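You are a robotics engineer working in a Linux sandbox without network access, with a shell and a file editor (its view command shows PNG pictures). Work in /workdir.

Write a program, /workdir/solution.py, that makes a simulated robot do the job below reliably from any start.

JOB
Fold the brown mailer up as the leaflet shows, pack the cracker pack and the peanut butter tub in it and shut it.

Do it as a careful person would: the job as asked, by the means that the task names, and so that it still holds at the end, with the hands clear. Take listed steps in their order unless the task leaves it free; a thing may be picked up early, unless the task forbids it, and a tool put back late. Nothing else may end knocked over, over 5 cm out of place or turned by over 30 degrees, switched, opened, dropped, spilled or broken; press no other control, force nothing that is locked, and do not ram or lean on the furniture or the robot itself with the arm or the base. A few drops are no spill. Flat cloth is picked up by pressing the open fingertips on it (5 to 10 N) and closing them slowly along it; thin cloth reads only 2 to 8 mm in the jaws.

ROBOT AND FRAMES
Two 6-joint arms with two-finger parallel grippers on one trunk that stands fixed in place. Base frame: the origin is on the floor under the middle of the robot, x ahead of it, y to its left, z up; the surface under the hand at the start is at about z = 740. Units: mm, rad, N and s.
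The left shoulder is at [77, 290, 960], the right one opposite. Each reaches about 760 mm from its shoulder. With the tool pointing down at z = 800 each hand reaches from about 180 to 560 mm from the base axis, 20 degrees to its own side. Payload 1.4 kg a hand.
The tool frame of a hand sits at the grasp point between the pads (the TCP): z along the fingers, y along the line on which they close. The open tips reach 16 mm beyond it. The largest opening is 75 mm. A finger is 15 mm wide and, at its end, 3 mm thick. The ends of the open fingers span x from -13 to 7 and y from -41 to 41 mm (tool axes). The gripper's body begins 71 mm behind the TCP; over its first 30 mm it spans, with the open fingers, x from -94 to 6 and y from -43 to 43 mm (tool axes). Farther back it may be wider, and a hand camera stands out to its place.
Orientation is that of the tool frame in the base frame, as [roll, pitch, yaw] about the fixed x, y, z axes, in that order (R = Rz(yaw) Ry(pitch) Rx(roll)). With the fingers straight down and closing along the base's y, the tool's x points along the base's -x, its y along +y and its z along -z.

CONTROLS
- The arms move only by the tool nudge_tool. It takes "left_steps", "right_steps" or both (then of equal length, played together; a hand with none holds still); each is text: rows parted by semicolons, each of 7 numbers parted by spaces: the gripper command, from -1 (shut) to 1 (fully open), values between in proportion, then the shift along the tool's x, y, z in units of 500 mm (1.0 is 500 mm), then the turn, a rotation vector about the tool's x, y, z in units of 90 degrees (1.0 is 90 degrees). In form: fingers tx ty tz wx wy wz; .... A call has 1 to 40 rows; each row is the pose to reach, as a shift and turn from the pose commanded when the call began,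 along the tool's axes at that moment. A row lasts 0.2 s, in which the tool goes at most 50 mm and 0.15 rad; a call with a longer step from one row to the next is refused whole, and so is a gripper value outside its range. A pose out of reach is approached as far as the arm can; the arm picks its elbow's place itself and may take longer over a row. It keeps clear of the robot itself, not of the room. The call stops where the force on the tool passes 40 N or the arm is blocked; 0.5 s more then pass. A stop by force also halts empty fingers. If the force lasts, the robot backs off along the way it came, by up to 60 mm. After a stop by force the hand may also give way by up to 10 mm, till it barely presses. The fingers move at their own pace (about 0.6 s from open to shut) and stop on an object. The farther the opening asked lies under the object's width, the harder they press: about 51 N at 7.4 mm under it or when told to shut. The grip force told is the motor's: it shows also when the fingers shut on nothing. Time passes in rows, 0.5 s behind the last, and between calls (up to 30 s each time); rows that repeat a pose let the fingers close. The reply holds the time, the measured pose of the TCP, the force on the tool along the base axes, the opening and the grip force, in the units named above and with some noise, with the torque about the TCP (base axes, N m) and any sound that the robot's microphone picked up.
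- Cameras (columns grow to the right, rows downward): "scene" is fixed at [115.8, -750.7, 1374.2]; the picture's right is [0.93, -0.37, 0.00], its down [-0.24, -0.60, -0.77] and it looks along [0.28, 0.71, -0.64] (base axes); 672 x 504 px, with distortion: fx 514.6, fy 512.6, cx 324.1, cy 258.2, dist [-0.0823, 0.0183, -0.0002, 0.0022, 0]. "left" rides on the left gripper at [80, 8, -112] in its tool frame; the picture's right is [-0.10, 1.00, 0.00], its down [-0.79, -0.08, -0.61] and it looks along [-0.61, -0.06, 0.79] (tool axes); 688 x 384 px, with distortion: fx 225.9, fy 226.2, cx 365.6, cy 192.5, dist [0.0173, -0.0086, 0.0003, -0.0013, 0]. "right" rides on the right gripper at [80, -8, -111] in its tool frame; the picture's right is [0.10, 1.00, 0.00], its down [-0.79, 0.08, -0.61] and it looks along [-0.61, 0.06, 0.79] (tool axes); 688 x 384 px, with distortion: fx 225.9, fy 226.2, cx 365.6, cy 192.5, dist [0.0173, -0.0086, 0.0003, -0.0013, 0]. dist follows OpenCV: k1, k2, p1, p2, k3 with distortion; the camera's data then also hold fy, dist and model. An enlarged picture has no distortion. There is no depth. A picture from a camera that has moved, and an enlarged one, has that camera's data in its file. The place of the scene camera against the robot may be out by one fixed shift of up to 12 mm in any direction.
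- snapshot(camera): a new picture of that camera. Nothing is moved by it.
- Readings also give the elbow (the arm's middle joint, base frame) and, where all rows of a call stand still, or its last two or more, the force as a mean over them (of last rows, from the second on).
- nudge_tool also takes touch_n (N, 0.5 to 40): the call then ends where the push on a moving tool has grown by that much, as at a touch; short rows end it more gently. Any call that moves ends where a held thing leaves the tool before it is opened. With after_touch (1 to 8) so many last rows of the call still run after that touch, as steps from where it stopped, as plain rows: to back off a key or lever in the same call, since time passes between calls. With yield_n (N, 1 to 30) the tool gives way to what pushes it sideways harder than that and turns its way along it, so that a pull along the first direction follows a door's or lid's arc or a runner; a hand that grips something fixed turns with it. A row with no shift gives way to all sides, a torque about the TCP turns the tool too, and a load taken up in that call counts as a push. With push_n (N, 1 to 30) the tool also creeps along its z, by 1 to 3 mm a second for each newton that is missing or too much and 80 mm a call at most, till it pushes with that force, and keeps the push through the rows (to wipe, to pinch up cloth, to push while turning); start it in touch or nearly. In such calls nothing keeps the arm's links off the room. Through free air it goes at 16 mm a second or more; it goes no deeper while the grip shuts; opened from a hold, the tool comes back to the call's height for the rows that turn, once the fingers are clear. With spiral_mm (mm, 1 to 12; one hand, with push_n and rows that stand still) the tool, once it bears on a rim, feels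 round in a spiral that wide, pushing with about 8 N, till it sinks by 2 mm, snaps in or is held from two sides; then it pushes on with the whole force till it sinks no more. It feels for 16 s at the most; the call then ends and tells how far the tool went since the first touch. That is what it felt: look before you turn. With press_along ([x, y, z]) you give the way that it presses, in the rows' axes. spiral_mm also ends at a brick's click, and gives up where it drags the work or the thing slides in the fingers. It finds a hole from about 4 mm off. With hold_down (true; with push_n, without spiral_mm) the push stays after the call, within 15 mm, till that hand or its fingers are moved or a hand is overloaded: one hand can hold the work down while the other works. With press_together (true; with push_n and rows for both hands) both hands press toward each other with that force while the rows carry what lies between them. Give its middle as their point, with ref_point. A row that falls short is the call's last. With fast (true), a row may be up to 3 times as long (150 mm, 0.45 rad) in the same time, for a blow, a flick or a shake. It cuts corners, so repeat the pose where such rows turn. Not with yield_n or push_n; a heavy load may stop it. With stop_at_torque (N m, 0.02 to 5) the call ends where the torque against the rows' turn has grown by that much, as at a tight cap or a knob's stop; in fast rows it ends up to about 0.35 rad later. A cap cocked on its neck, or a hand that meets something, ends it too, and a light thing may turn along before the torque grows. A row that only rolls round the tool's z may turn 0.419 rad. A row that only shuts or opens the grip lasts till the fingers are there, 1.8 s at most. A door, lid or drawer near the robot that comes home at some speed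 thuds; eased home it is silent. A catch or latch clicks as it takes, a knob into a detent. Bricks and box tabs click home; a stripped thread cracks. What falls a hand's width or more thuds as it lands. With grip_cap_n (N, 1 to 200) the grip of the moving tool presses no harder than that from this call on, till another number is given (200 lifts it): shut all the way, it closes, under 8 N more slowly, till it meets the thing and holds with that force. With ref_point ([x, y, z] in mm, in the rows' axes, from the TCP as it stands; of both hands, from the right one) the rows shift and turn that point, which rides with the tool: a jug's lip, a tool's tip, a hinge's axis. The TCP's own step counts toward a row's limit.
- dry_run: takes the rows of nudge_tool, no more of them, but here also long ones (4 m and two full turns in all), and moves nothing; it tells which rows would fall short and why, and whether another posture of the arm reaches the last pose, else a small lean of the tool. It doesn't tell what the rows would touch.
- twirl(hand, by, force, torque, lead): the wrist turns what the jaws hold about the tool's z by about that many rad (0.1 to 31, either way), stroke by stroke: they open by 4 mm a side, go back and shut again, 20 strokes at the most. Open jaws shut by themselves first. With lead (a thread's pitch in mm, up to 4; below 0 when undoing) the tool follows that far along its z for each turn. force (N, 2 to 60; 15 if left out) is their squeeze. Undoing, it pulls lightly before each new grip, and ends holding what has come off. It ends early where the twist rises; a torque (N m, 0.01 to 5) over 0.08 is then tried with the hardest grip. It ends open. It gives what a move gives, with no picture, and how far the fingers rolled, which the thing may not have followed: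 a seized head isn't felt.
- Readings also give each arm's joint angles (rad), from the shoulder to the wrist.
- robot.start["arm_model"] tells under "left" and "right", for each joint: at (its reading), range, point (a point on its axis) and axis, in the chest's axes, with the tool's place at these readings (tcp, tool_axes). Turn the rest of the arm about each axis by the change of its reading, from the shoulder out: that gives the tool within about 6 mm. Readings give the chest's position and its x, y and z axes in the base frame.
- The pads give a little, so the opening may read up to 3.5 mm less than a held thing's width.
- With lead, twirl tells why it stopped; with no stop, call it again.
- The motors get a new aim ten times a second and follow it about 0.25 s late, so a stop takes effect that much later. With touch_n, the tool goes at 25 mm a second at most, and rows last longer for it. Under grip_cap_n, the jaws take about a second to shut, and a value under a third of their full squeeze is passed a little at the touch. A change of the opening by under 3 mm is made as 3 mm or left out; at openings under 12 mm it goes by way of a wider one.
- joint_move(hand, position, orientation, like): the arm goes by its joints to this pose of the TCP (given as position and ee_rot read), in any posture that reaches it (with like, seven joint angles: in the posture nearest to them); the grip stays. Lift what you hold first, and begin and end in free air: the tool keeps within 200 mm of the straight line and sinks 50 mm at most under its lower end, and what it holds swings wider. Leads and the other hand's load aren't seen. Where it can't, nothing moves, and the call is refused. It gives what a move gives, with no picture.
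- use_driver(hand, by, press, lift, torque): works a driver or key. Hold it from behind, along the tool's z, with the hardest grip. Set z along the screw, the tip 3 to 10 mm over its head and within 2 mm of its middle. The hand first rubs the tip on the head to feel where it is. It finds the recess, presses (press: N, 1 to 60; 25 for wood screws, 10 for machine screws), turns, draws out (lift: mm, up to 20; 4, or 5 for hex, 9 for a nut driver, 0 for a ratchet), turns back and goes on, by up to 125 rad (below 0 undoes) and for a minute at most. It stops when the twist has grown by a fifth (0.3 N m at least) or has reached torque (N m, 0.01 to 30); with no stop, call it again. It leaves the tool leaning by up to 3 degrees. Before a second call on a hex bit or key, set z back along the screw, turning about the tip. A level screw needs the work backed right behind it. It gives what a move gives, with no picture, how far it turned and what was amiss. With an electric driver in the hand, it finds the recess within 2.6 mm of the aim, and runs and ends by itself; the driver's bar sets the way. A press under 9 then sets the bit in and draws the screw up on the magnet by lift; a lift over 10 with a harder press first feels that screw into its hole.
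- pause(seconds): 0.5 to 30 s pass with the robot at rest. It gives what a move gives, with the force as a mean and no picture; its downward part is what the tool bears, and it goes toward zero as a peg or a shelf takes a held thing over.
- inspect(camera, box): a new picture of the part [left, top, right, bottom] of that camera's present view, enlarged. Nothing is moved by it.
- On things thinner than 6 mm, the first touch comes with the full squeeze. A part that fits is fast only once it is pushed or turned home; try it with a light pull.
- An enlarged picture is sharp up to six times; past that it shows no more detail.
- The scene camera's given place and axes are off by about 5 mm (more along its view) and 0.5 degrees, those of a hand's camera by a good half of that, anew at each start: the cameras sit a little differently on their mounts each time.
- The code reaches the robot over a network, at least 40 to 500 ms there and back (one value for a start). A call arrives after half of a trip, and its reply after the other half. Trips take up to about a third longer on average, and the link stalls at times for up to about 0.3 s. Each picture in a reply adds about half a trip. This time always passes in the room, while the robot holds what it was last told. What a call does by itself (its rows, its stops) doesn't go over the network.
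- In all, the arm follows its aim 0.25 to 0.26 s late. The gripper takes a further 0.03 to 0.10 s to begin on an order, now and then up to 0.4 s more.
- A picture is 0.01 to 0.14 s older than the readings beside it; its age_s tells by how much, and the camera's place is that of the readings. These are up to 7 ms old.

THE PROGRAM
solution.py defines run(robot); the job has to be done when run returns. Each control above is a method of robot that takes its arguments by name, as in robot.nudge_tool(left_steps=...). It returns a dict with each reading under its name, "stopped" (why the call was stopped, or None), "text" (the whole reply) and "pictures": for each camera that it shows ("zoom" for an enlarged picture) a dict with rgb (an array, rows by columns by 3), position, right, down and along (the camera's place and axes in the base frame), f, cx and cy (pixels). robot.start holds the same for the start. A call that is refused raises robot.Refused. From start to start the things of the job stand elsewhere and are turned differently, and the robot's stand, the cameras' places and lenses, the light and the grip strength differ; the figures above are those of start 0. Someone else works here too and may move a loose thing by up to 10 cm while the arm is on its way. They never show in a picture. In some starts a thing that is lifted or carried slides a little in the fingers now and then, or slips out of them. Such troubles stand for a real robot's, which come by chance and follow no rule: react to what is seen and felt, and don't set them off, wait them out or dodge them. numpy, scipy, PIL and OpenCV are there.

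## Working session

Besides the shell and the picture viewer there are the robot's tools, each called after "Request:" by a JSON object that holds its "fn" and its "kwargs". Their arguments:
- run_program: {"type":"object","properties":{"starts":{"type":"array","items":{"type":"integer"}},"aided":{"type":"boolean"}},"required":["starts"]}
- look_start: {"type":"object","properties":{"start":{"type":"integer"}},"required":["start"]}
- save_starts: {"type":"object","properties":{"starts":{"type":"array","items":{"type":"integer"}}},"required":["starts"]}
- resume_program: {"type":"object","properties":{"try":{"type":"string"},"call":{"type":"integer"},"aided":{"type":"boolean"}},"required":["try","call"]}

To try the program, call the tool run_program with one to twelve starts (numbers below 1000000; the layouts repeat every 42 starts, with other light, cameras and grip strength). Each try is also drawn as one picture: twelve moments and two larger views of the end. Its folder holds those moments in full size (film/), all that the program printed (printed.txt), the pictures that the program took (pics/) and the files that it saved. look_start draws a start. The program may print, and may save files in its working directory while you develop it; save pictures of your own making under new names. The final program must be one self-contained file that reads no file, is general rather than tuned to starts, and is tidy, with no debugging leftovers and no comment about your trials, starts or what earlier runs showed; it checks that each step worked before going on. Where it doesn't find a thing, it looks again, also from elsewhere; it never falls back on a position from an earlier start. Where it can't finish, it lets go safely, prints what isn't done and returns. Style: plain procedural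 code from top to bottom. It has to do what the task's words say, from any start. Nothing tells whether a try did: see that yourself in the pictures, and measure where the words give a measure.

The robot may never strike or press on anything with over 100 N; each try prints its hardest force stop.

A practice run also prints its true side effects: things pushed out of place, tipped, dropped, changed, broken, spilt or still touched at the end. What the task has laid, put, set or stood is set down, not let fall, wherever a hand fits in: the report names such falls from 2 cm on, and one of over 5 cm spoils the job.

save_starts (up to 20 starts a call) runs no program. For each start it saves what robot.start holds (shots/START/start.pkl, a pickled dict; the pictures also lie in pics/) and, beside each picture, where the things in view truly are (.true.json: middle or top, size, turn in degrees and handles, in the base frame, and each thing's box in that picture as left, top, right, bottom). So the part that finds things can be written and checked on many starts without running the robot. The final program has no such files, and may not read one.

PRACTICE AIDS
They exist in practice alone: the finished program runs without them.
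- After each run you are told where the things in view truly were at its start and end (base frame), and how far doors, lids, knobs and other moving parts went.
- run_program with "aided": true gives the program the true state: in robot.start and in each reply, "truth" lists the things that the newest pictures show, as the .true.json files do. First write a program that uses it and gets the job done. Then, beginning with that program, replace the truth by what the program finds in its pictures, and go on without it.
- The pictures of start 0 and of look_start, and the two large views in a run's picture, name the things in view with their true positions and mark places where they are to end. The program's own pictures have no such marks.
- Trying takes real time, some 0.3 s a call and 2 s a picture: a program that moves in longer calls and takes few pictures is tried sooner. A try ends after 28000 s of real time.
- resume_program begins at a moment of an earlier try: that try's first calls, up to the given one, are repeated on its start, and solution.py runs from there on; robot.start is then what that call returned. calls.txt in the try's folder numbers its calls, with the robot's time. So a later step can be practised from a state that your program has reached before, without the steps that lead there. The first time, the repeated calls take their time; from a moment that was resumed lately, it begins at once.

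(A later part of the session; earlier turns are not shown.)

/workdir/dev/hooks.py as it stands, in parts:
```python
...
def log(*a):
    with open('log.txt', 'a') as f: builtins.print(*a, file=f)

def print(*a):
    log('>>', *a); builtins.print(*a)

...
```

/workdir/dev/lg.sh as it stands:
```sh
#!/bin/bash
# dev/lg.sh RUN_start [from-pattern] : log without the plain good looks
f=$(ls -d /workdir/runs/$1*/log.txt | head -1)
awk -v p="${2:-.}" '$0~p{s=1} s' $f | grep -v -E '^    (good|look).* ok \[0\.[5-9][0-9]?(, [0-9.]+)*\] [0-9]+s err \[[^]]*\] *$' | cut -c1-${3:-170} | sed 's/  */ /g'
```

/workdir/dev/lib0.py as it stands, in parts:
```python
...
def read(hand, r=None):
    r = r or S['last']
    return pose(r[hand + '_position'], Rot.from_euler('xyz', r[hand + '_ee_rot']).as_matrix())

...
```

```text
truly, at the start (base frame, mm): brown mailer middle [355.0, -40.0, 741.0], turned -78.0 degrees; cracker pack middle [370.0, -536.0, 749.0], turned -42.0 degrees; brown mailer inside top [359.0, -39.0, 743.0], turned -78.0 degrees; peanut butter tub middle [390.0, 205.0, 752.0], turned -90.0 degrees; brown mailer left outer wall middle [325.0, 100.0, 741.0], turned to 0.0 degrees (shut 90.0, open 0.0); brown mailer left wall top middle [316.0, 137.0, 741.0], turned to 0.0 degrees (shut 90.0, open 0.0); brown mailer left front ear middle [229.0, 71.0, 741.0], turned to -0.0 degrees (shut 90.0, open 0.0); brown mailer left inner wall middle [309.0, 173.0, 741.0], turned to 0.0 degrees (shut 90.0, open 0.0); brown mailer left back ear middle [424.0, 114.0, 741.0], turned to 0.0 degrees (shut 90.0, open 0.0); brown mailer front wall middle [257.0, -61.0, 741.0], turned to 0.0 degrees (shut 90.0, open 0.0); brown mailer back wall middle [454.0, -18.0, 741.0], turned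 to -0.0 degrees (shut 90.0, open 0.0); brown mailer left lid wing middle [526.0, 124.0, 741.0], turned to 0.0 degrees (shut 90.0, open 0.0); brown mailer lid middle [551.0, 3.0, 741.0], turned to 0.0 degrees (shut 90.0, open 0.0); orange t-shirt middle [315.0, -828.0, 768.0], its own corners (two of the hem, then the upper outer ends) [[317.0, -784.0, 742.0], [305.0, -854.0, 741.0], [381.0, -805.0, 751.0], [345.0, -754.0, 741.0]], the middle of its top edge [349.0, -772.0, 754.0], 19% lying open; brown mailer right outer wall middle [386.0, -179.0, 741.0], turned to 0.0 degrees (shut 90.0, open 0.0); brown mailer right front ear middle [287.0, -193.0, 741.0], turned to -0.0 degrees (shut 90.0, open 0.0)
truly, at the end (base frame, mm): brown mailer middle [392.0, 14.0, 741.0], turned -89.0 degrees; brown mailer left wall top middle [391.0, 119.0, 811.0], turned to 86.1 degrees (shut 90.0, open 0.0); brown mailer left outer wall middle [391.0, 123.0, 776.0], turned to 89.6 degrees (shut 90.0, open 0.0); brown mailer right wall top middle [394.0, -91.0, 811.0], turned to 86.1 degrees (shut 90.0, open 0.0); brown mailer left lid wing middle [391.0, 112.0, 782.0], turned to 89.2 degrees (shut 90.0, open 0.0); brown mailer left inner wall middle [391.0, 116.0, 777.0], turned to 93.3 degrees (shut 90.0, open 0.0); brown mailer right outer wall middle [394.0, -94.0, 776.0], turned to 89.6 degrees (shut 90.0, open 0.0); brown mailer right inner wall middle [394.0, -87.0, 777.0], turned to 93.3 degrees (shut 90.0, open 0.0); brown mailer lid middle [392.0, 14.0, 808.0], turned to 90.9 degrees (shut 90.0, open 0.0); brown mailer front wall middle [325.0, 13.0, 776.0], turned to 89.2 degrees (shut 90.0, open 0.0); brown mailer tuck flap middle [328.0, 13.0, 775.0], turned to 88.7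 degrees (shut 90.0, open 0.0); brown mailer back wall middle [458.0, 15.0, 776.0], turned to 91.1 degrees (shut 90.0, open 0.0)
truly, parts that move: brown mailer left outer wall turns from 90 (shut) to 0 (open) degrees: 0 at the start, 0 to 90.4 on the way, 89.6 at the end; brown mailer left wall top turns from 90 (shut) to 0 (open) degrees: 0 at the start, -0.1 to 98.4 on the way, 86.1 at the end; brown mailer left front ear turns from 90 (shut) to 0 (open) degrees: -0 at the start, -40 to 165.7 on the way, 89.6 at the end; brown mailer left inner wall turns from 90 (shut) to 0 (open) degrees: 0 at the start, -0.1 to 110.5 on the way, 93.3 at the end; brown mailer left back ear turns from 90 (shut) to 0 (open) degrees: 0 at the start, 0 to 154.7 on the way, 89.6 at the end; brown mailer front wall turns from 90 (shut) to 0 (open) degrees: 0 at the start, 0 to 147.7 on the way, 89.2 at the end; brown mailer back wall turns from 90 (shut) to 0 (open) degrees: -0 at the start, -0.1 to 91.1 on the way, 91.1 at the end; brown mailer left lid wing turns from 90 (shut) to 0 (open) degrees: 0 at the start, 0 to 161.6 on the way, 89.2 at the end
The mailer is folded, packed and shut.

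start 71: the program ran to its end; ended at 883 s after 436 calls; force stops 1, the hardest at 40 N; side effects: none; picture: runs/109_start71/film.png
truly, at the start (base frame, mm): brown mailer middle [287.0, 38.0, 741.0], turned -74.0 degrees; cracker pack middle [386.0, -364.0, 749.0], turned 153.0 degrees; brown mailer inside top [291.0, 39.0, 743.0], turned -74.0 degrees; peanut butter tub middle [428.0, 372.0, 752.0], turned -103.0 degrees; orange t-shirt middle [315.0, -678.0, 768.0], its own corners (two of the hem, then the upper outer ends) [[317.0, -634.0, 742.0], [305.0, -704.0, 741.0], [381.0, -655.0, 751.0], [345.0, -604.0, 741.0]], the middle of its top edge [349.0, -622.0, 754.0], 19% lying open; brown mailer left inner wall middle [228.0, 248.0, 741.0], turned to 0.0 degrees (shut 90.0, open 0.0); brown mailer left wall top middle [238.0, 212.0, 741.0], turned to 0.0 degrees (shut 90.0, open 0.0); brown mailer right inner wall middle [347.0, -172.0, 741.0], turned to 0.0 degrees (shut 90.0, open 0.0); brown mailer left back ear middle [346.0, 195.0, 741.0], turned to 0.0 degrees (shut 90.0, open 0.0); brown mailer left outer wall middle [248.0, 175.0, 741.0], turned to 0.0 degrees (shut 90.0, open 0.0); brown mailer left lid wing middle [448.0, 211.0, 741.0], turned to 0.0 degrees (shut 90.0, open 0.0); brown mailer right wall top middle [336.0, -136.0, 741.0], turned to 0.0 degrees (shut 90.0, open 0.0); brown mailer left front ear middle [154.0, 141.0, 741.0], turned to -0.0 degrees (shut 90.0, open 0.0)
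truly, at the end (base frame, mm): brown mailer middle [378.0, 27.0, 741.0], turned -92.0 degrees; cracker pack middle [379.0, 3.0, 752.0], turned -92.0 degrees; brown mailer left wall top middle [382.0, 132.0, 811.0], turned to 89.3 degrees (shut 90.0, open 0.0); brown mailer left lid wing middle [378.0, 122.0, 802.0], turned to 93.7 degrees (shut 90.0, open 0.0); brown mailer left outer wall middle [382.0, 135.0, 776.0], turned to 89.6 degrees (shut 90.0, open 0.0); brown mailer right wall top middle [373.0, -78.0, 811.0], turned to 88.7 degrees (shut 90.0, open 0.0); brown mailer right lid wing middle [370.0, -69.0, 802.0], turned to 91.5 degrees (shut 90.0, open 0.0); brown mailer right outer wall middle [373.0, -82.0, 776.0], turned to 89.6 degrees (shut 90.0, open 0.0); brown mailer tuck flap middle [316.0, 29.0, 812.0], turned to 99.6 degrees (shut 90.0, open 0.0); brown mailer lid middle [382.0, 27.0, 827.0], turned to 75.8 degrees (shut 90.0, open 0.0); brown mailer front wall middle [311.0, 29.0, 776.0], turned to 89.3 degrees (shut 90.0, open 0.0); brown mailer back wall middle [444.0, 24.0, 776.0], turned to 89.7 degrees (shut 90.0, open 0.0); orange t-shirt middle [315.0, -678.0, 768.0], its own corners (two of the hem, then the upper outer ends) [[317.0, -634.0, 742.0], [305.0, -704.0, 741.0], [381.0, -655.0, 751.0], [345.0, -604.0, 741.0]], the middle of its top edge [349.0, -622.0, 754.0], 19% lying open
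truly, parts that move: brown mailer left inner wall turns from 90 (shut) to 0 (open) degrees: 0 at the start, -0.1 to 109.9 on the way, 90.1 at the end; brown mailer left wall top turns from 90 (shut) to 0 (open) degrees: 0 at the start, 0 to 98.2 on the way, 89.3 at the end; brown mailer right inner wall turns from 90 (shut) to 0 (open) degrees: 0 at the start, -0.1 to 110.4 on the way, 90.7 at the end; brown mailer left back ear turns from 90 (shut) to 0 (open) degrees: 0 at the start, 0 to 130.2 on the way, 89.6 at the end; brown mailer left outer wall turns from 90 (shut) to 0 (open) degrees: 0 at the start, 0 to 90.4 on the way, 89.6 at the end; brown mailer left lid wing turns from 90 (shut) to 0 (open) degrees: 0 at the start, 0 to 164.1 on the way, 93.7 at the end; brown mailer right wall top turns from 90 (shut) to 0 (open) degrees: 0 at the start, 0 to 98.9 on the way, 88.7 at the end; brown mailer left front ear turns from 90 (shut) to 0 (open) degrees: -0 at the start, -48.1 to 164 on the way, 89.6 at the end
The mailer is not shut: the lid does not stay shut.
```

```bash
cd /workdir; dev/lg.sh 109_start71 "press_top left" 230; python3 dev/rolls.py 109
```

```text
== press_top left t=600 c286 box [377 10 -4] F=90 B=89 lfe=90 lbe=90 lo=90 lt=90 li=90 rfe=90 rbe=90 ro=90 rt=81 ri=98
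== press_top right t=613 c292 box [377 10 -4] F=90 B=89 lfe=90 lbe=90 lo=90 lt=90 li=90 rfe=90 rbe=90 ro=90 rt=89 ri=90
 look c295 lr ok [0.73] 0s err [ 5. -4.8 0. ] li=94(90)
== measure t=614 c295 box [377 10 -4] F=90 B=89 lfe=90 lbe=90 lo=90 lt=90 li=90 rfe=90 rbe=90 ro=90 rt=89 ri=90
 good c298 cracke pick_up<pack_good [ 4.2 -3.9 0.8] true [ 418. -389. 749. -89.]
 pick_up cracker pack c304 box [377 10 -4] 
 look c306 r ok [0.66] 0s err [ 5.7 -4. 0.1] li=94(90)
 good c307 cracke lay_in_tray<pack_good [10.3 -7.3 -7.1] true [338. -12. 851. -94.]
 put_down cracker pack -> True c311 box [375 10 -3] 
 lay_in_tray cracker pack -> True c312 box [375 10 -3] 
 good c314 cracke spot_in_tray<pack_good [ 7.7 -4.5 0. ] true [377. -14. 752. -93.]
== pack_good cracker pack t=644 c315 box [375 10 -3] F=90 B=90 lfe=90 lbe=90 lo=90 lt=90 li=90 rfe=90 rbe=90 ro=90 rt=89 ri=90
 good c318 peanut pick_up<pack_good [10.8 -2.1 0. ] true [ 428. 372. 752. -103.]
 pick_up peanut butter tub c325 box [375 10 -3] 
 look c327 l ok [0.72] 0s err [ 6.8 -3.3 -0.9] L=6(-1)!! li=94(90)
 good c328 peanut lay_in_tray<pack_good [ 4.3 -9.4 0. ] true [ 348. 70. 849. -106.]
 put_down peanut butter tub -> True c332 box [374 10 -3] 
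 lay_in_tray peanut butter tub -> True c333 box [374 10 -3] 
 good c335 peanut spot_in_tray<pack_good [ 9.2 -10. 0. ] true [ 379. 78. 755. -106.]
== pack_good peanut butter tub t=672 c336 box [374 10 -3] F=90 B=90 lfe=90 lbe=90 lo=90 lt=90 li=90 rfe=90 rbe=90 ro=90 rt=89 ri=90
 look c339 lr ok [0.79] 1s err [ 3.1 -4. -0.8] L=0(-1) li=94(90)
== measure_lid t=674 c339 box [374 10 -3] F=90 B=90 lfe=90 lbe=90 lo=90 lt=90 li=90 rfe=90 rbe=90 ro=90 rt=89 ri=90
 keep_tray c339 box [374 10 -3] 
 pinch -> True c344 box [374 10 -4] 
 look c355 lr ok [0.79] 1s err [ 2.5 -3.9 -0.9] T=-3(-0) li=94(90) lw=62(63) rw=62(62)
== bend_wings t=714 c355 box [376 11 -3] F=90 B=90 lfe=90 lbe=90 lo=90 lt=90 li=90 lw=63 rfe=90 rbe=90 ro=90 rt=89 ri=90 rw=62
 keep_tray c355 box [376 11 -3] 
 pinch -> True c362 box [376 11 -3] T=10
 look c371 lr ok [0.8] 1s err [ 3. -4. 0.] L=5(0) T=63(65) li=94(90)
== bend_flap t=750 c371 box [376 11 -4] F=90 B=91 L=0 T=65 lfe=90 lbe=90 lo=90 lt=90 li=90 lw=63 rfe=90 rbe=90 ro=90 rt=89 ri=90 rw=62
 keep_tray c371 box [376 11 -4] 
 LIMIT 372 left [-0.12, 0.7, 1.43, 1.41, 0.42, -2.05] sweep_wings 1640
 STOP 375 sweep_wings<tuck_wings in row 20 (left hand): the held thing left the tool; the commanded pose 
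 sweep_wings c378 box [378 20 -2] T=56 lw=94 rw=82
 look c383 lr ok [0.81] 1s err [ 2.2 -4.4 -0.5] L=2(-0) li=94(90) lw=99(94)!! rw=83(82)
 keep_tray c383 box [378 20 -2] 
 sweep_wings c389 box [379 24 -2] L=-1 rw=92
 look c392 lr ok [0.81] 1s err [ 2.4 -4.7 -0.2] L=1(-1) lw=97(94) rw=93(92)
== tuck_wings t=786 c392 box [379 24 -2] F=90 B=91 T=57 lfe=90 lbe=90 lo=90 lt=89 li=90 lw=94 rfe=90 rbe=90 ro=90 rt=89 ri=91 rw=92
 keep_tray c392 box [379 24 -2] 
 squeeze_corner c396 box [379 24 -2] L=12 T=126
 look c398 l ok [0.85] 1s err [ 3.2 -2.9 0.1] L=17(12) T=124(126)
 tuck_flap c399 box [378 27 -2] L=66 T=104
 look c401 l ok [0.79] 1s err [ 2.8 -5.8 -0.5] L=70(66) T=97(104)!! lw=98(94)
 press_lid c402 box [377 26 -2] L=75 T=101
 look c407 lr ok [0.78] 1s err [ 2.5 -4.5 -0.9] L=78(75) T=94(100)!!
 press_lid c409 box [377 26 -2] 
 look c414 lr ok [0.77] 1s err [ 2.7 -4.5 -0.9] L=78(76) T=99(100)
 press_lid c416 box [377 27 -2] 
 look c421 lr ok [0.77] 1s err [ 2.2 -4.8 -0.8] L=78(76) T=100(100)
 press_lid c423 box [378 27 -2] 
 look c428 lr ok [0.77] 1s err [ 2.3 -4.8 -0.9] L=78(76) T=112(100)!!
>> The mailer is not shut: the lid does not stay shut.
62 r c225 FB 89/88 ears 89/91 | brk FB 89/88 90/91 top 89/98/17 [-7  5 -4] | roll FB 89/89 90/77/92 [-5  5 -3] | n 7 80/100
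62 l c259 FB 89/89 ears 90/93 | brk FB 89/89 90/92 top 89/98/23 [-1 -1  0] | roll FB 89/89 90/77/92 [ 0 -2 -1] | n 8 82/98
63 r c200 FB 90/86 ears 90/89 | brk FB 90/86 91/91 top 90/99/12 [-10   7  -6] | roll FB 90/86 90/79/89 [-9  8 -6] | n 9 80/100
63 l c236 FB 88/87 ears 89/93 | brk FB 88/87 90/90 top 88/98/18 [-1  0  1] | roll FB 88/87 89/77/93 [ 0 -1  0] | n 10 80/100
64 r c189 FB 90/86 ears 93/89 | brk FB 90/86 92/92 top 89/98/24 [-8  7 -4] | roll FB 90/87 89/76/95 [-5  7 -4] | n 11 80/100
64 l c227 FB 90/87 ears 91/93 | brk FB 90/87 91/90 top 89/99/27 [0 0 0] | roll FB 90/87 90/78/91 [ 1 -1 -1] | n 8 82/99
65 r c197 FB 89/86 ears 88/91 | brk FB 89/86 91/92 top 90/100/15 [-10   7  -5] | roll FB 89/87 90/78/90 [-9  8 -5] | n 12 80/100
65 l c235 FB 89/88 ears 91/94 | brk FB 89/88 91/91 top 88/98/25 [1 0 0] | roll FB 89/88 89/77/93 [ 2 -1 -1] | n 8 80/100
66 r c231 FB 90/88 ears 91/89 | brk FB 90/89 91/91 top 89/99/15 [-6  5 -4] | roll FB 90/89 90/69/109 [ 0  5 -4] | n 6 80/100
66 l c264 FB 90/90 ears 91/92 | brk FB 90/90 91/91 top 88/98/19 [-1  0  1] | roll FB 90/90 90/77/93 [ 0 -1  1] | n 8 80/100
67 r c190 FB 89/86 ears 90/90 | brk FB 89/86 90/89 top 88/98/19 [-8  6 -5] | roll FB 89/87 89/76/96 [-3  6 -5] | n 10 80/100
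67 l c227 FB 88/88 ears 89/94 | brk FB 88/88 91/90 top 88/99/26 [-1 -1  1] | roll FB 88/88 90/80/99 [ 4 -2  0] | n 7 82/98
68 r c221 FB 90/88 ears 91/90 | brk FB 90/89 91/92 top 90/99/21 [-8  6 -5] | roll FB 90/89 89/77/93 [-3  6 -5] | n 8 80/100
68 l c256 FB 90/90 ears 92/93 | brk FB 90/90 91/91 top 88/98/26 [-1  0  0] | roll FB 90/89 90/69/110 [ 4  0 -1] | n 7 80/100
69 r c206 FB 89/87 ears 92/90 | brk FB 89/88 92/92 top 90/100/23 [-8  7 -4] | roll FB 89/89 90/79/89 [-6  6 -3] | n 6 81/100
69 l c237 FB 89/89 ears 92/95 | brk FB 89/89 92/92 top 89/98/27 [0 0 1] | roll FB 89/89 90/76/93 [0 0 0] | n 7 80/100
70 r c233 FB 90/87 ears 89/89 | brk FB 90/87 90/91 top 89/99/21 [-8  5 -4] | roll FB 90/88 90/75/96 [-4  5 -4] | n 8 80/100
70 l c268 FB 90/89 ears 90/93 | brk FB 90/89 91/91 top 89/98/29 [-1 -1  0] | roll FB 90/89 90/75/96 [ 0 -2  0] | n 13 80/100
71 r c219 FB 90/88 ears 88/90 | brk FB 90/89 90/91 top 90/99/20 [-8  6 -4] | roll FB 90/90 89/78/93 [-3  5 -4] | n 6 80/100
71 l c252 FB 90/90 ears 89/93 | brk FB 90/90 92/93 top 89/98/30 [0 0 0] | roll FB 90/89 90/74/97 [ 1 -1  0] | n 8 80/100
```

View /workdir/runs/109_start71/film.png

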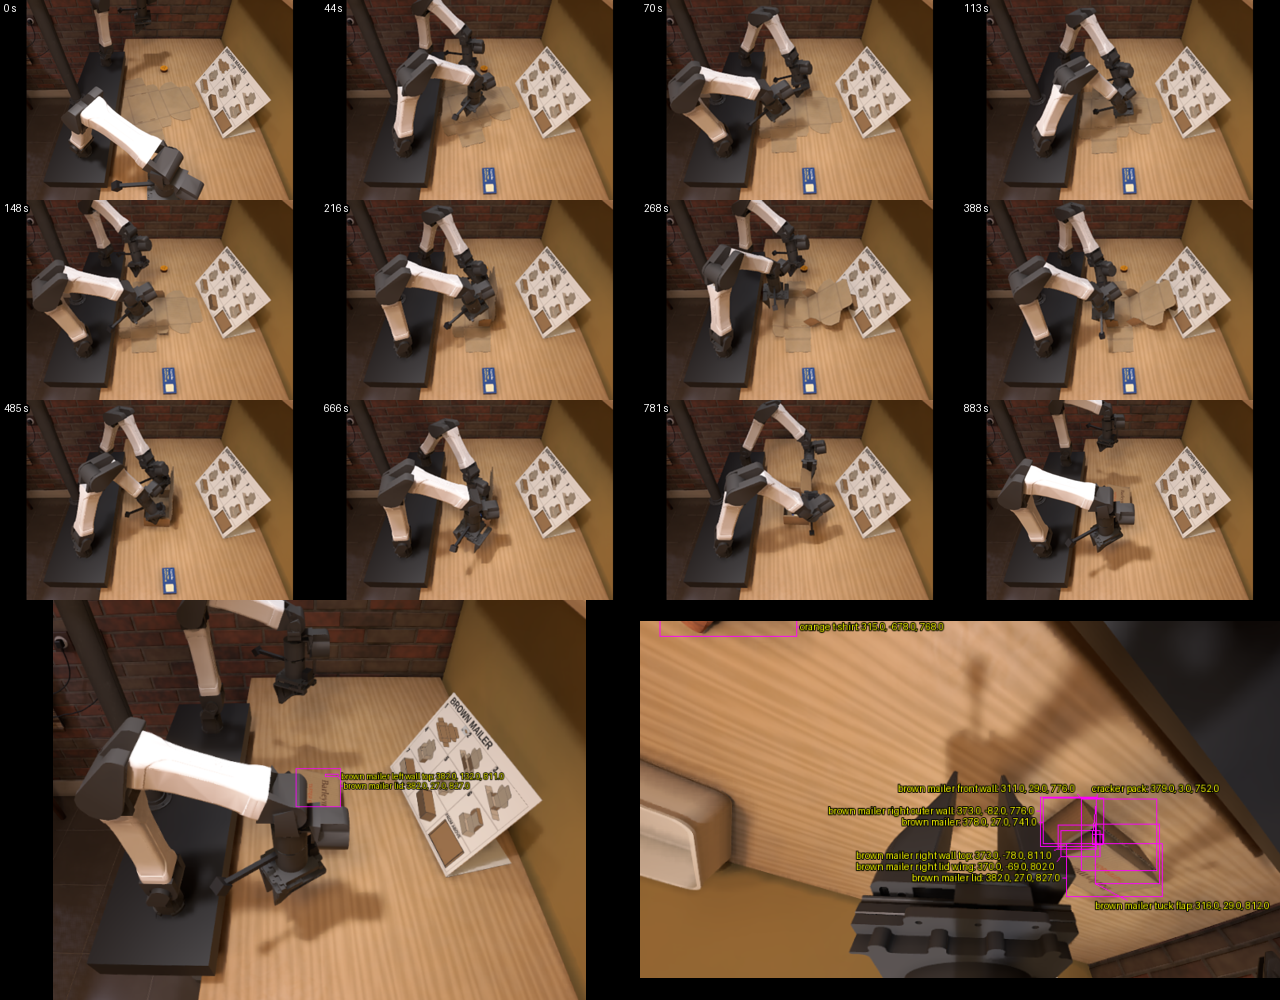

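```bash
cd /workdir; cat > dev/goods.py <<'E'
import sys, re, glob, numpy as np
num = lambda s: np.array([float(x) for x in s.split()])
for pre in sys.argv[1:]:
    for d in sorted(glob.glob('runs/%s*' % pre)):
        try: lines = open(d + '/log.txt').read().splitlines()
        except OSError: continue
        out = []; box = None; err = None
        for l in lines:
            m = re.search(r'box \[([^\]]*)\]', l)
            if m: box = num(m[1])
            m = re.search(r'look c\d+ \w+ \w+ \[[^\]]*\] \S+ err \[([^\]]*)\]', l)
            if m: err = num(m[1])
            m = re.search(r'good c(\d+) (\w+) (\w+)<pack_good \[([^\]]*)\] true \[([^\]]*)\]', l)
            if m and m[3] != 'pick_up':
                e, t = num(m[4]), num(m[5]); a = np.radians(box[2]); R = np.array([[np.cos(a), np.sin(a)], [-np.sin(a), np.cos(a)]])
                uv = R @ (t[:2] - box[:2]); rel = R @ (e[:2] - err[:2])
                out.append('%s %s c%s uv %3.0f %3.0f rel %3.0f %3.0f' % (m[2][:1], m[3][:3], m[1], *uv, *rel) + (' t%3.0f' % ((t[3] - box[2]) % 180 - 90) if m[2][0] == 'c' and m[3][0] == 's' else ''))
        w = [l for l in lines if l.startswith('== tuck_wings')]
        print(d[5:].replace('_start', '_'), ' | '.join(out), re.findall(r'[lr]w=\d+', w[0]) if w else '')
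E
python3 dev/goods.py 093 098 109; sed -n 1,200p dev/hooks.py | grep -n "spot_good" -A12 | head -50
```

```text
093_42 c lay c322 uv -34 -20 rel  -2  -1 | c spo c329 uv   4 -30 rel  -0   0 t  0 | p lay c341 uv -34  58 rel   1  -2 | p spo c348 uv   4  60 rel   2  -4 ['lw=89', 'rw=90']
093_44 c lay c330 uv -33 -24 rel   4  -2 | c spo c337 uv   0 -27 rel   6  -2 t  1 | p lay c349 uv -34  57 rel   3   1 | p spo c356 uv   3  59 rel   3  -0 ['lw=94', 'rw=91']
093_51 c lay c305 uv -35 -28 rel   0   1 | c spo c312 uv   3 -28 rel   1   0 t  0 | p lay c324 uv -34  57 rel   1  -1 | p spo c331 uv   3  61 rel   1  -1 ['lw=90', 'rw=89']
093_52 c lay c332 uv -31 -26 rel   2  -1 | c spo c339 uv   2 -27 rel   2  -1 t  0 | p lay c351 uv -35  55 rel   2  -7 | p spo c358 uv   2  68 rel   3  -4 ['lw=93', 'rw=87']
093_55 c lay c278 uv -34 -23 rel  -2  -1 | c spo c285 uv   6 -30 rel  -1   1 t  0 | p lay c297 uv -31  59 rel  -2  -2 | p spo c304 uv   4  62 rel  -0  -2 ['lw=96', 'rw=86']
093_57 c lay c313 uv -38 -23 rel   0  -1 | c spo c320 uv   1 -25 rel   2  -1 t  0 | p lay c334 uv -36  53 rel   1  -2 | p spo c341 uv  -0  62 rel   0  -1 ['lw=85', 'rw=90']
093_58 c lay c315 uv -34 -27 rel  -1  -1 | c spo c322 uv   4 -29 rel   0   1 t  0 | p lay c335 uv -34  55 rel   1   0 | p spo c342 uv   2  60 rel   0   0 ['lw=90', 'rw=93']
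093_61 c lay c311 uv -39 -25 rel  14  -9 | c spo c318 uv   2 -19 rel  14  -9 t -1 | p lay c330 uv -36  68 rel   0  -2 | p spo c337 uv   1  62 rel   5   1 ['lw=90', 'rw=84']
093_85 c lay c329 uv -34 -23 rel  -2  -0 | c spo c336 uv   6 -27 rel  -3  -1 t  0 | p lay c348 uv -38  57 rel   4  -2 | p spo c355 uv   2  63 rel   3  -3 ['lw=82', 'rw=91']
093_88 c lay c271 uv -34 -25 rel   2  -1 | c spo c278 uv   1 -26 rel   2  -2 t -1 | p lay c293 uv -31  54 rel  -1   1 | p spo c300 uv   6  62 rel  -0  -1 ['lw=88', 'rw=88']
093_95 c lay c264 uv -37 -26 rel   1  -2 | c spo c271 uv   4 -25 rel   2  -1 t  1 | p lay c284 uv -36  56 rel  -1  -1 | p spo c291 uv   2  60 rel  -0  -1 ['lw=88', 'rw=88']
093_96 c lay c276 uv -35 -23 rel   0  -2 | c spo c283 uv   2 -28 rel   1   1 t  0 | p lay c295 uv -34  57 rel   0  -1 | p spo c302 uv   3  60 rel  -0   0 ['lw=87', 'rw=88']
098_130 c lay c283 uv -37 -27 rel   0  -7 | c spo c290 uv   3 -21 rel   1  -9 t  1 | p lay c304 uv -36  66 rel   2   1 | p spo c311 uv   3  60 rel   7  -0 ['lw=95', 'rw=91']
098_133 c lay c298 uv -37 -24 rel  13  -8 | c spo c305 uv   1 -20 rel  13  -9 t  0 | p lay c317 uv -34  65 rel   2  -1 | p spo c324 uv   1  61 rel   5   0 ['lw=92', 'rw=95']
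098_137 c lay c267 uv -36 -24 rel   0   1 | c spo c274 uv   3 -29 rel   2  -1 t  0 | p spo c293 uv   3  56 rel   0  -0 ['lw=90', 'rw=87']
098_140 c lay c270 uv -36 -24 rel   0  -1 | c spo c277 uv   4 -29 rel   1   0 t  0 | p lay c289 uv -35  57 rel   0  -1 | p spo c296 uv   1  60 rel   0  -1 ['lw=95', 'rw=90']
109_62 c lay c316 uv -37 -28 rel   1   1 | c spo c323 uv   2 -30 rel   1   1 t  0 | p lay c335 uv -31  56 rel   1  -1 | p spo c342 uv   4  60 rel   0  -1 ['lw=94', 'rw=89']
109_63 c lay c293 uv -38 -24 rel   1   0 | c spo c300 uv   2 -28 rel   2  -1 t  0 | p lay c312 uv -36  55 rel   1  -4 | p spo c319 uv   2  65 rel   0  -3 ['lw=90', 'rw=87']
109_64 c lay c281 uv -35 -23 rel   0  -1 | c spo c288 uv   2 -29 rel   1  -0 t  0 | p lay c302 uv -32  58 rel  -2  -2 | p spo c309 uv   5  63 rel   0  -2 ['lw=90', 'rw=85']
109_65 c lay c289 uv -38 -23 rel   1   1 | c spo c296 uv   3 -29 rel   1  -1 t  1 | p lay c308 uv -33  56 rel   0   0 | p spo c315 uv   2  60 rel   2  -3 ['lw=90', 'rw=86']
109_66 c lay c320 uv -34 -21 rel   6  -2 | c spo c327 uv   5 -26 rel  -2  -2 t  0 | p lay c340 uv -34  57 rel   2  -1 | p spo c347 uv   0  62 rel   3  -2 ['lw=89', 'rw=88']
109_67 c lay c282 uv -35 -27 rel  -1  -0 | c spo c289 uv   4 -29 rel   1  -0 t  1 | p lay c301 uv -33  58 rel  -0  -1 | p spo c308 uv   3  60 rel  -1  -2 ['lw=94', 'rw=90']
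109_68 c lay c309 uv -32 -27 rel   2 -11 | c fin c320 uv  64 -396 rel  10   2 | c lay c331 uv -34 -23 rel  -0  -2 | c spo c338 uv   5 -27 rel   2  -1 t  0 | p lay c350 uv -34  55 rel  -2  -2 | p spo c357 uv   2  64 rel  -2  -2 ['lw=94', 'rw=91']
109_69 c lay c289 uv -32 -21 rel   1  -0 | c spo c296 uv   6 -26 rel   3  -1 t  1 | p lay c308 uv -37  54 rel   2  -1 | p spo c315 uv   2  60 rel   2   2 ['lw=84', 'rw=90']
109_70 c lay c328 uv -34 -25 rel  -2   1 | c spo c335 uv   5 -30 rel   0   0 t  0 | p lay c347 uv -34  57 rel   4   1 | p spo c354 uv   2  59 rel   1  -1 ['lw=88', 'rw=85']
109_71 c lay c307 uv -37 -25 rel   5  -3 | c spo c314 uv   3 -24 rel   2  -0 t  0 | p lay c328 uv -30  59 rel  -2  -6 | p spo c335 uv   1  68 rel   3  -7 ['lw=94', 'rw=92']
88:_open_view, _look, _fit_views, _reading_for, _move, _begin, _spot_good = open_view, look, fit_views, reading_for, move, begin, spot_good
89-def open_view(picture, camera):
90-    view = _open_view(picture, camera); view['call'] = DEV['calls']
91-    RUN.setdefault('views', []).append(view); RUN['views'] = RUN['views'][-2:]
92-    pickle.dump((kept(), camera, DEV['truth'], list(DEV['fresh']), picture), open('view_%03d.pkl' % DEV['calls'], 'wb'))
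93-    return view
94-
95-def fit_views(views, ranges):
96-    s = _fit_views(views, ranges); RUN['supports'].append(round(float(s), 2)); return s
97-
98-def look(ranges=None, cameras=HANDS):
99-    RUN['supports'] = []; t0 = time.process_time(); ok = _look(ranges, cameras); tf = true_folds(); views = RUN['views'][-len(cameras):]
100-    pickle.dump(([v['call'] for v in views], ranges, caller()), open('look_%03d.pkl' % DEV['calls'], 'wb'))
--
106:def spot_good(view, name, near, radius, base):
107:    p = _spot_good(view, name, near, radius, base); t = true_good(name)
108-    pickle.dump((view['call'], name, near, radius, base), open('good_%03d.pkl' % DEV['calls'], 'wb'))
109-    log('    good c%d %s' % (DEV['calls'], name[:6]), caller(), 'NONE' if p is None else np.r_[p[:2] - t[:2], (p[2] - t[3] + 90) % 180 - 90 if name == PACK else 0], 'true', t)
110-    return p
111-
112-def reading_for(hand, T):
113-    m = joint_margin(hand, T)
114-    if m < DEV['minmargin']: DEV['minmargin'], DEV['worst'] = m, (hand, joints_for(hand, T))
115-    return _reading_for(hand, T)
116-
117-def move(*a, **k):
118-    DEV['minmargin'] = 9
119-    r = _move(*a, **k)
```

```bash
cd /workdir; ls dev; sed -n 1,87p dev/hooks.py | cut -c1-220; sed -n 100,106p dev/hooks.py | cut -c1-260; ls runs/109_start71 | grep -E "32[0-9]|33[0-9]"
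```

```text
build.sh
cal1.py
cal2.py
cal3.py
cal_013_start1.pkl
cal_013_start13.pkl
cal_013_start3.pkl
coll.py
draw.py
e1.py
ed.py
ev.sh
goods.py
head.py
hooks.py
lg.sh
lib0.py
lid_066_solution.py
lid_068.py
mkmark.py
mont.py
mos.py
old
probe.py
rect.py
relook.py
rolls.py
t_find.py
t_goods.py
tips.py
tools.py
tr.py
x1.py
x_body.py
x_roll.py
x_shape.py

# ================================================================ development only
import pickle, os, time, sys, glob, builtins
np.set_printoptions(precision=1, suppress=True, linewidth=220)
DEV = {'calls': 0, 'truth': {}, 'fresh': {}, 'step': 0, 'minmargin': 9, 'shown': {}}
RUN = {'skip': 0, 'depth': 0, 'until': None, 'results': []}
SHORT = {'front wall': 'front', 'back wall': 'back', 'lid': 'lid', 'tuck flap': 'flap'}
for _h in HANDS:
    SHORT.update({_h + ' front ear': _h + ' front ear', _h + ' back ear': _h + ' back ear', _h + ' outer wall': _h + ' outer',
                  _h + ' wall top': _h + ' top', _h + ' inner wall': _h + ' inner', _h + ' lid wing': _h + ' wing'})
ABBR = {n: (n[0].upper() if n != 'flap' else 'T') if ' ' not in n else ''.join(w[0] for w in n.split()) for n in NAMES[1:]}

def tip_place(hand):
    return carry(inverse(mailer_pose()) @ tool(hand), TIP) * (1, SIDE[hand], 1)

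def log(*a):
    with open('log.txt', 'a') as f: builtins.print(*a, file=f)

def print(*a):
    log('>>', *a); builtins.print(*a)

def note_truth(r):
    t = r.get('truth')
    if isinstance(t, dict): t = t['things']
    DEV['fresh'] = {}
    for x in t or []:
        n = x['name'].replace('brown mailer ', '')
        DEV['truth'][SHORT.get(n, n)] = DEV['fresh'][SHORT.get(n, n)] = x

def caller():
    f = sys._getframe(2); names = []
    while f:
        if f.f_code.co_name not in ('call', 'play', 'move', 'wrapped', 'run', '<module>', '<dictcomp>', '<listcomp>') and 'solution' in f.f_code.co_filename: names.append(f.f_code.co_name)
        f = f.f_back
    return '<'.join(names[:2])

class Proxy:
    def __init__(self, robot):
        self.robot = robot; self.start = robot.start; self.Refused = robot.Refused; note_truth(robot.start)
    def __getattr__(self, name):
        def call(**kw):
            try: r = getattr(self.robot, name)(**kw)
            except self.Refused as e:
                DEV['calls'] += 1; log('  REFUSED', DEV['calls'], name, caller(), str(e)[:150]); raise
            DEV['calls'] += 1; DEV['time'] = r.get('time', DEV.get('time'))
            note_truth(r); trace(r)
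            open('texts.txt', 'a').write('#%d %s %s\n%s\n' % (DEV['calls'], name, caller(), r['text'][:1800]))
            if r.get('stopped'): log('  STOP', DEV['calls'], caller(), r['stopped'][8:80])
            for l in r['text'].split('\n'):
                if 'out of reach' in l or 'would meet' in l: log('  REACH', DEV['calls'], caller(), l[:170])
                if l.startswith('heard'): log('  SOUND', DEV['calls'], l[:150])
            return r
        return call

def true_folds():
    return {n: DEV['truth'][n]['now'] for n in NAMES[1:] if n in DEV['truth']}

def true_place():
    m = DEV['truth'].get('brown mailer')
    return np.array([m['centre'][0], m['centre'][1], (m['yaw'] + 270) % 360 - 180]) if m else np.full(3, np.nan)

def true_good(name):
    m = DEV['truth'].get(name)
    return np.array([*m['centre'], m['yaw']]) if m else np.full(4, np.nan)

def angles(everything=False):
    now = true_folds(); new = {n: a for n, a in now.items() if abs(a - DEV['shown'].get(n, 0)) >= 1.5 or everything and abs(a) > 1.5}
    DEV['shown'].update(new)
    return ' '.join('%s=%.0f' % (ABBR[n], a) for n, a in new.items())

def show(tag='', *hands, everything=False):
    m = DEV['truth'].get('brown mailer', {})
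    log(tag, 'c%d' % DEV['calls'], 'box', np.round(true_place()).astype(int) if m else '', ('tilt %s' % m['tilt']) if m.get('tilt') else '', angles(everything), *[(h[0] + str(tip_place(h)) + ' %.1f/%.0fN' % (state['reply

def kept():
    keep = {k: v for k, v in state.items() if k != 'robot'}
    keep['reply'] = {k: v for k, v in keep['reply'].items() if k != 'pictures'}
    return keep

def overlay(view, T, folds):
    im = view['rgb'].copy(); hid = view['hidden'] > .5; im[hid] = im[hid] * .7 + np.array([0, 0, 60])
    e = edges_in_view(view, T, folds)
    if len(e[0]):
        for p, q in zip(place_edges(view, e, T, folds)[2], edge_support(view, T, folds)[0]):
            cv2.circle(im, (int(p[0] * 16), int(p[1] * 16)), 12, (0, 255, 0) if q > .4 else (255, 0, 255), -1, cv2.LINE_AA, 4)
    return im

    pickle.dump(([v['call'] for v in views], ranges, caller()), open('look_%03d.pkl' % DEV['calls'], 'wb'))
    for v in views: cv2.imwrite('fit_%03d.jpg' % v['call'], overlay(v, mailer_in(v), state['folds'])[:, :, ::-1])
    log('    look c%d %s' % (DEV['calls'], ''.join(c[0] for c in cameras)), 'ok' if ok else 'BAD', RUN['supports'], '%.0fs' % (time.process_time() - t0), 'err', mailer_place() - true_place(),
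        ' '.join('%s=%.0f(%.0f)%s' % (ABBR[n], a, tf.get(n, np.nan), '!!' if abs(a - tf.get(n, a)) > 5 else '') for n, a in state['folds'].items() if n in (ranges or {}) or abs(a - tf.get(n, a)) > 3.5))
    return ok

def spot_good(view, name, near, radius, base):
fit_327.jpg
fit_338.jpg
fit_339.jpg
good_328.pkl
good_335.pkl
look_327.pkl
look_339.pkl
mark_336.pkl
mark_339.pkl
view_327.pkl
view_328.pkl
view_335.pkl
view_338.pkl
view_339.pkl
```

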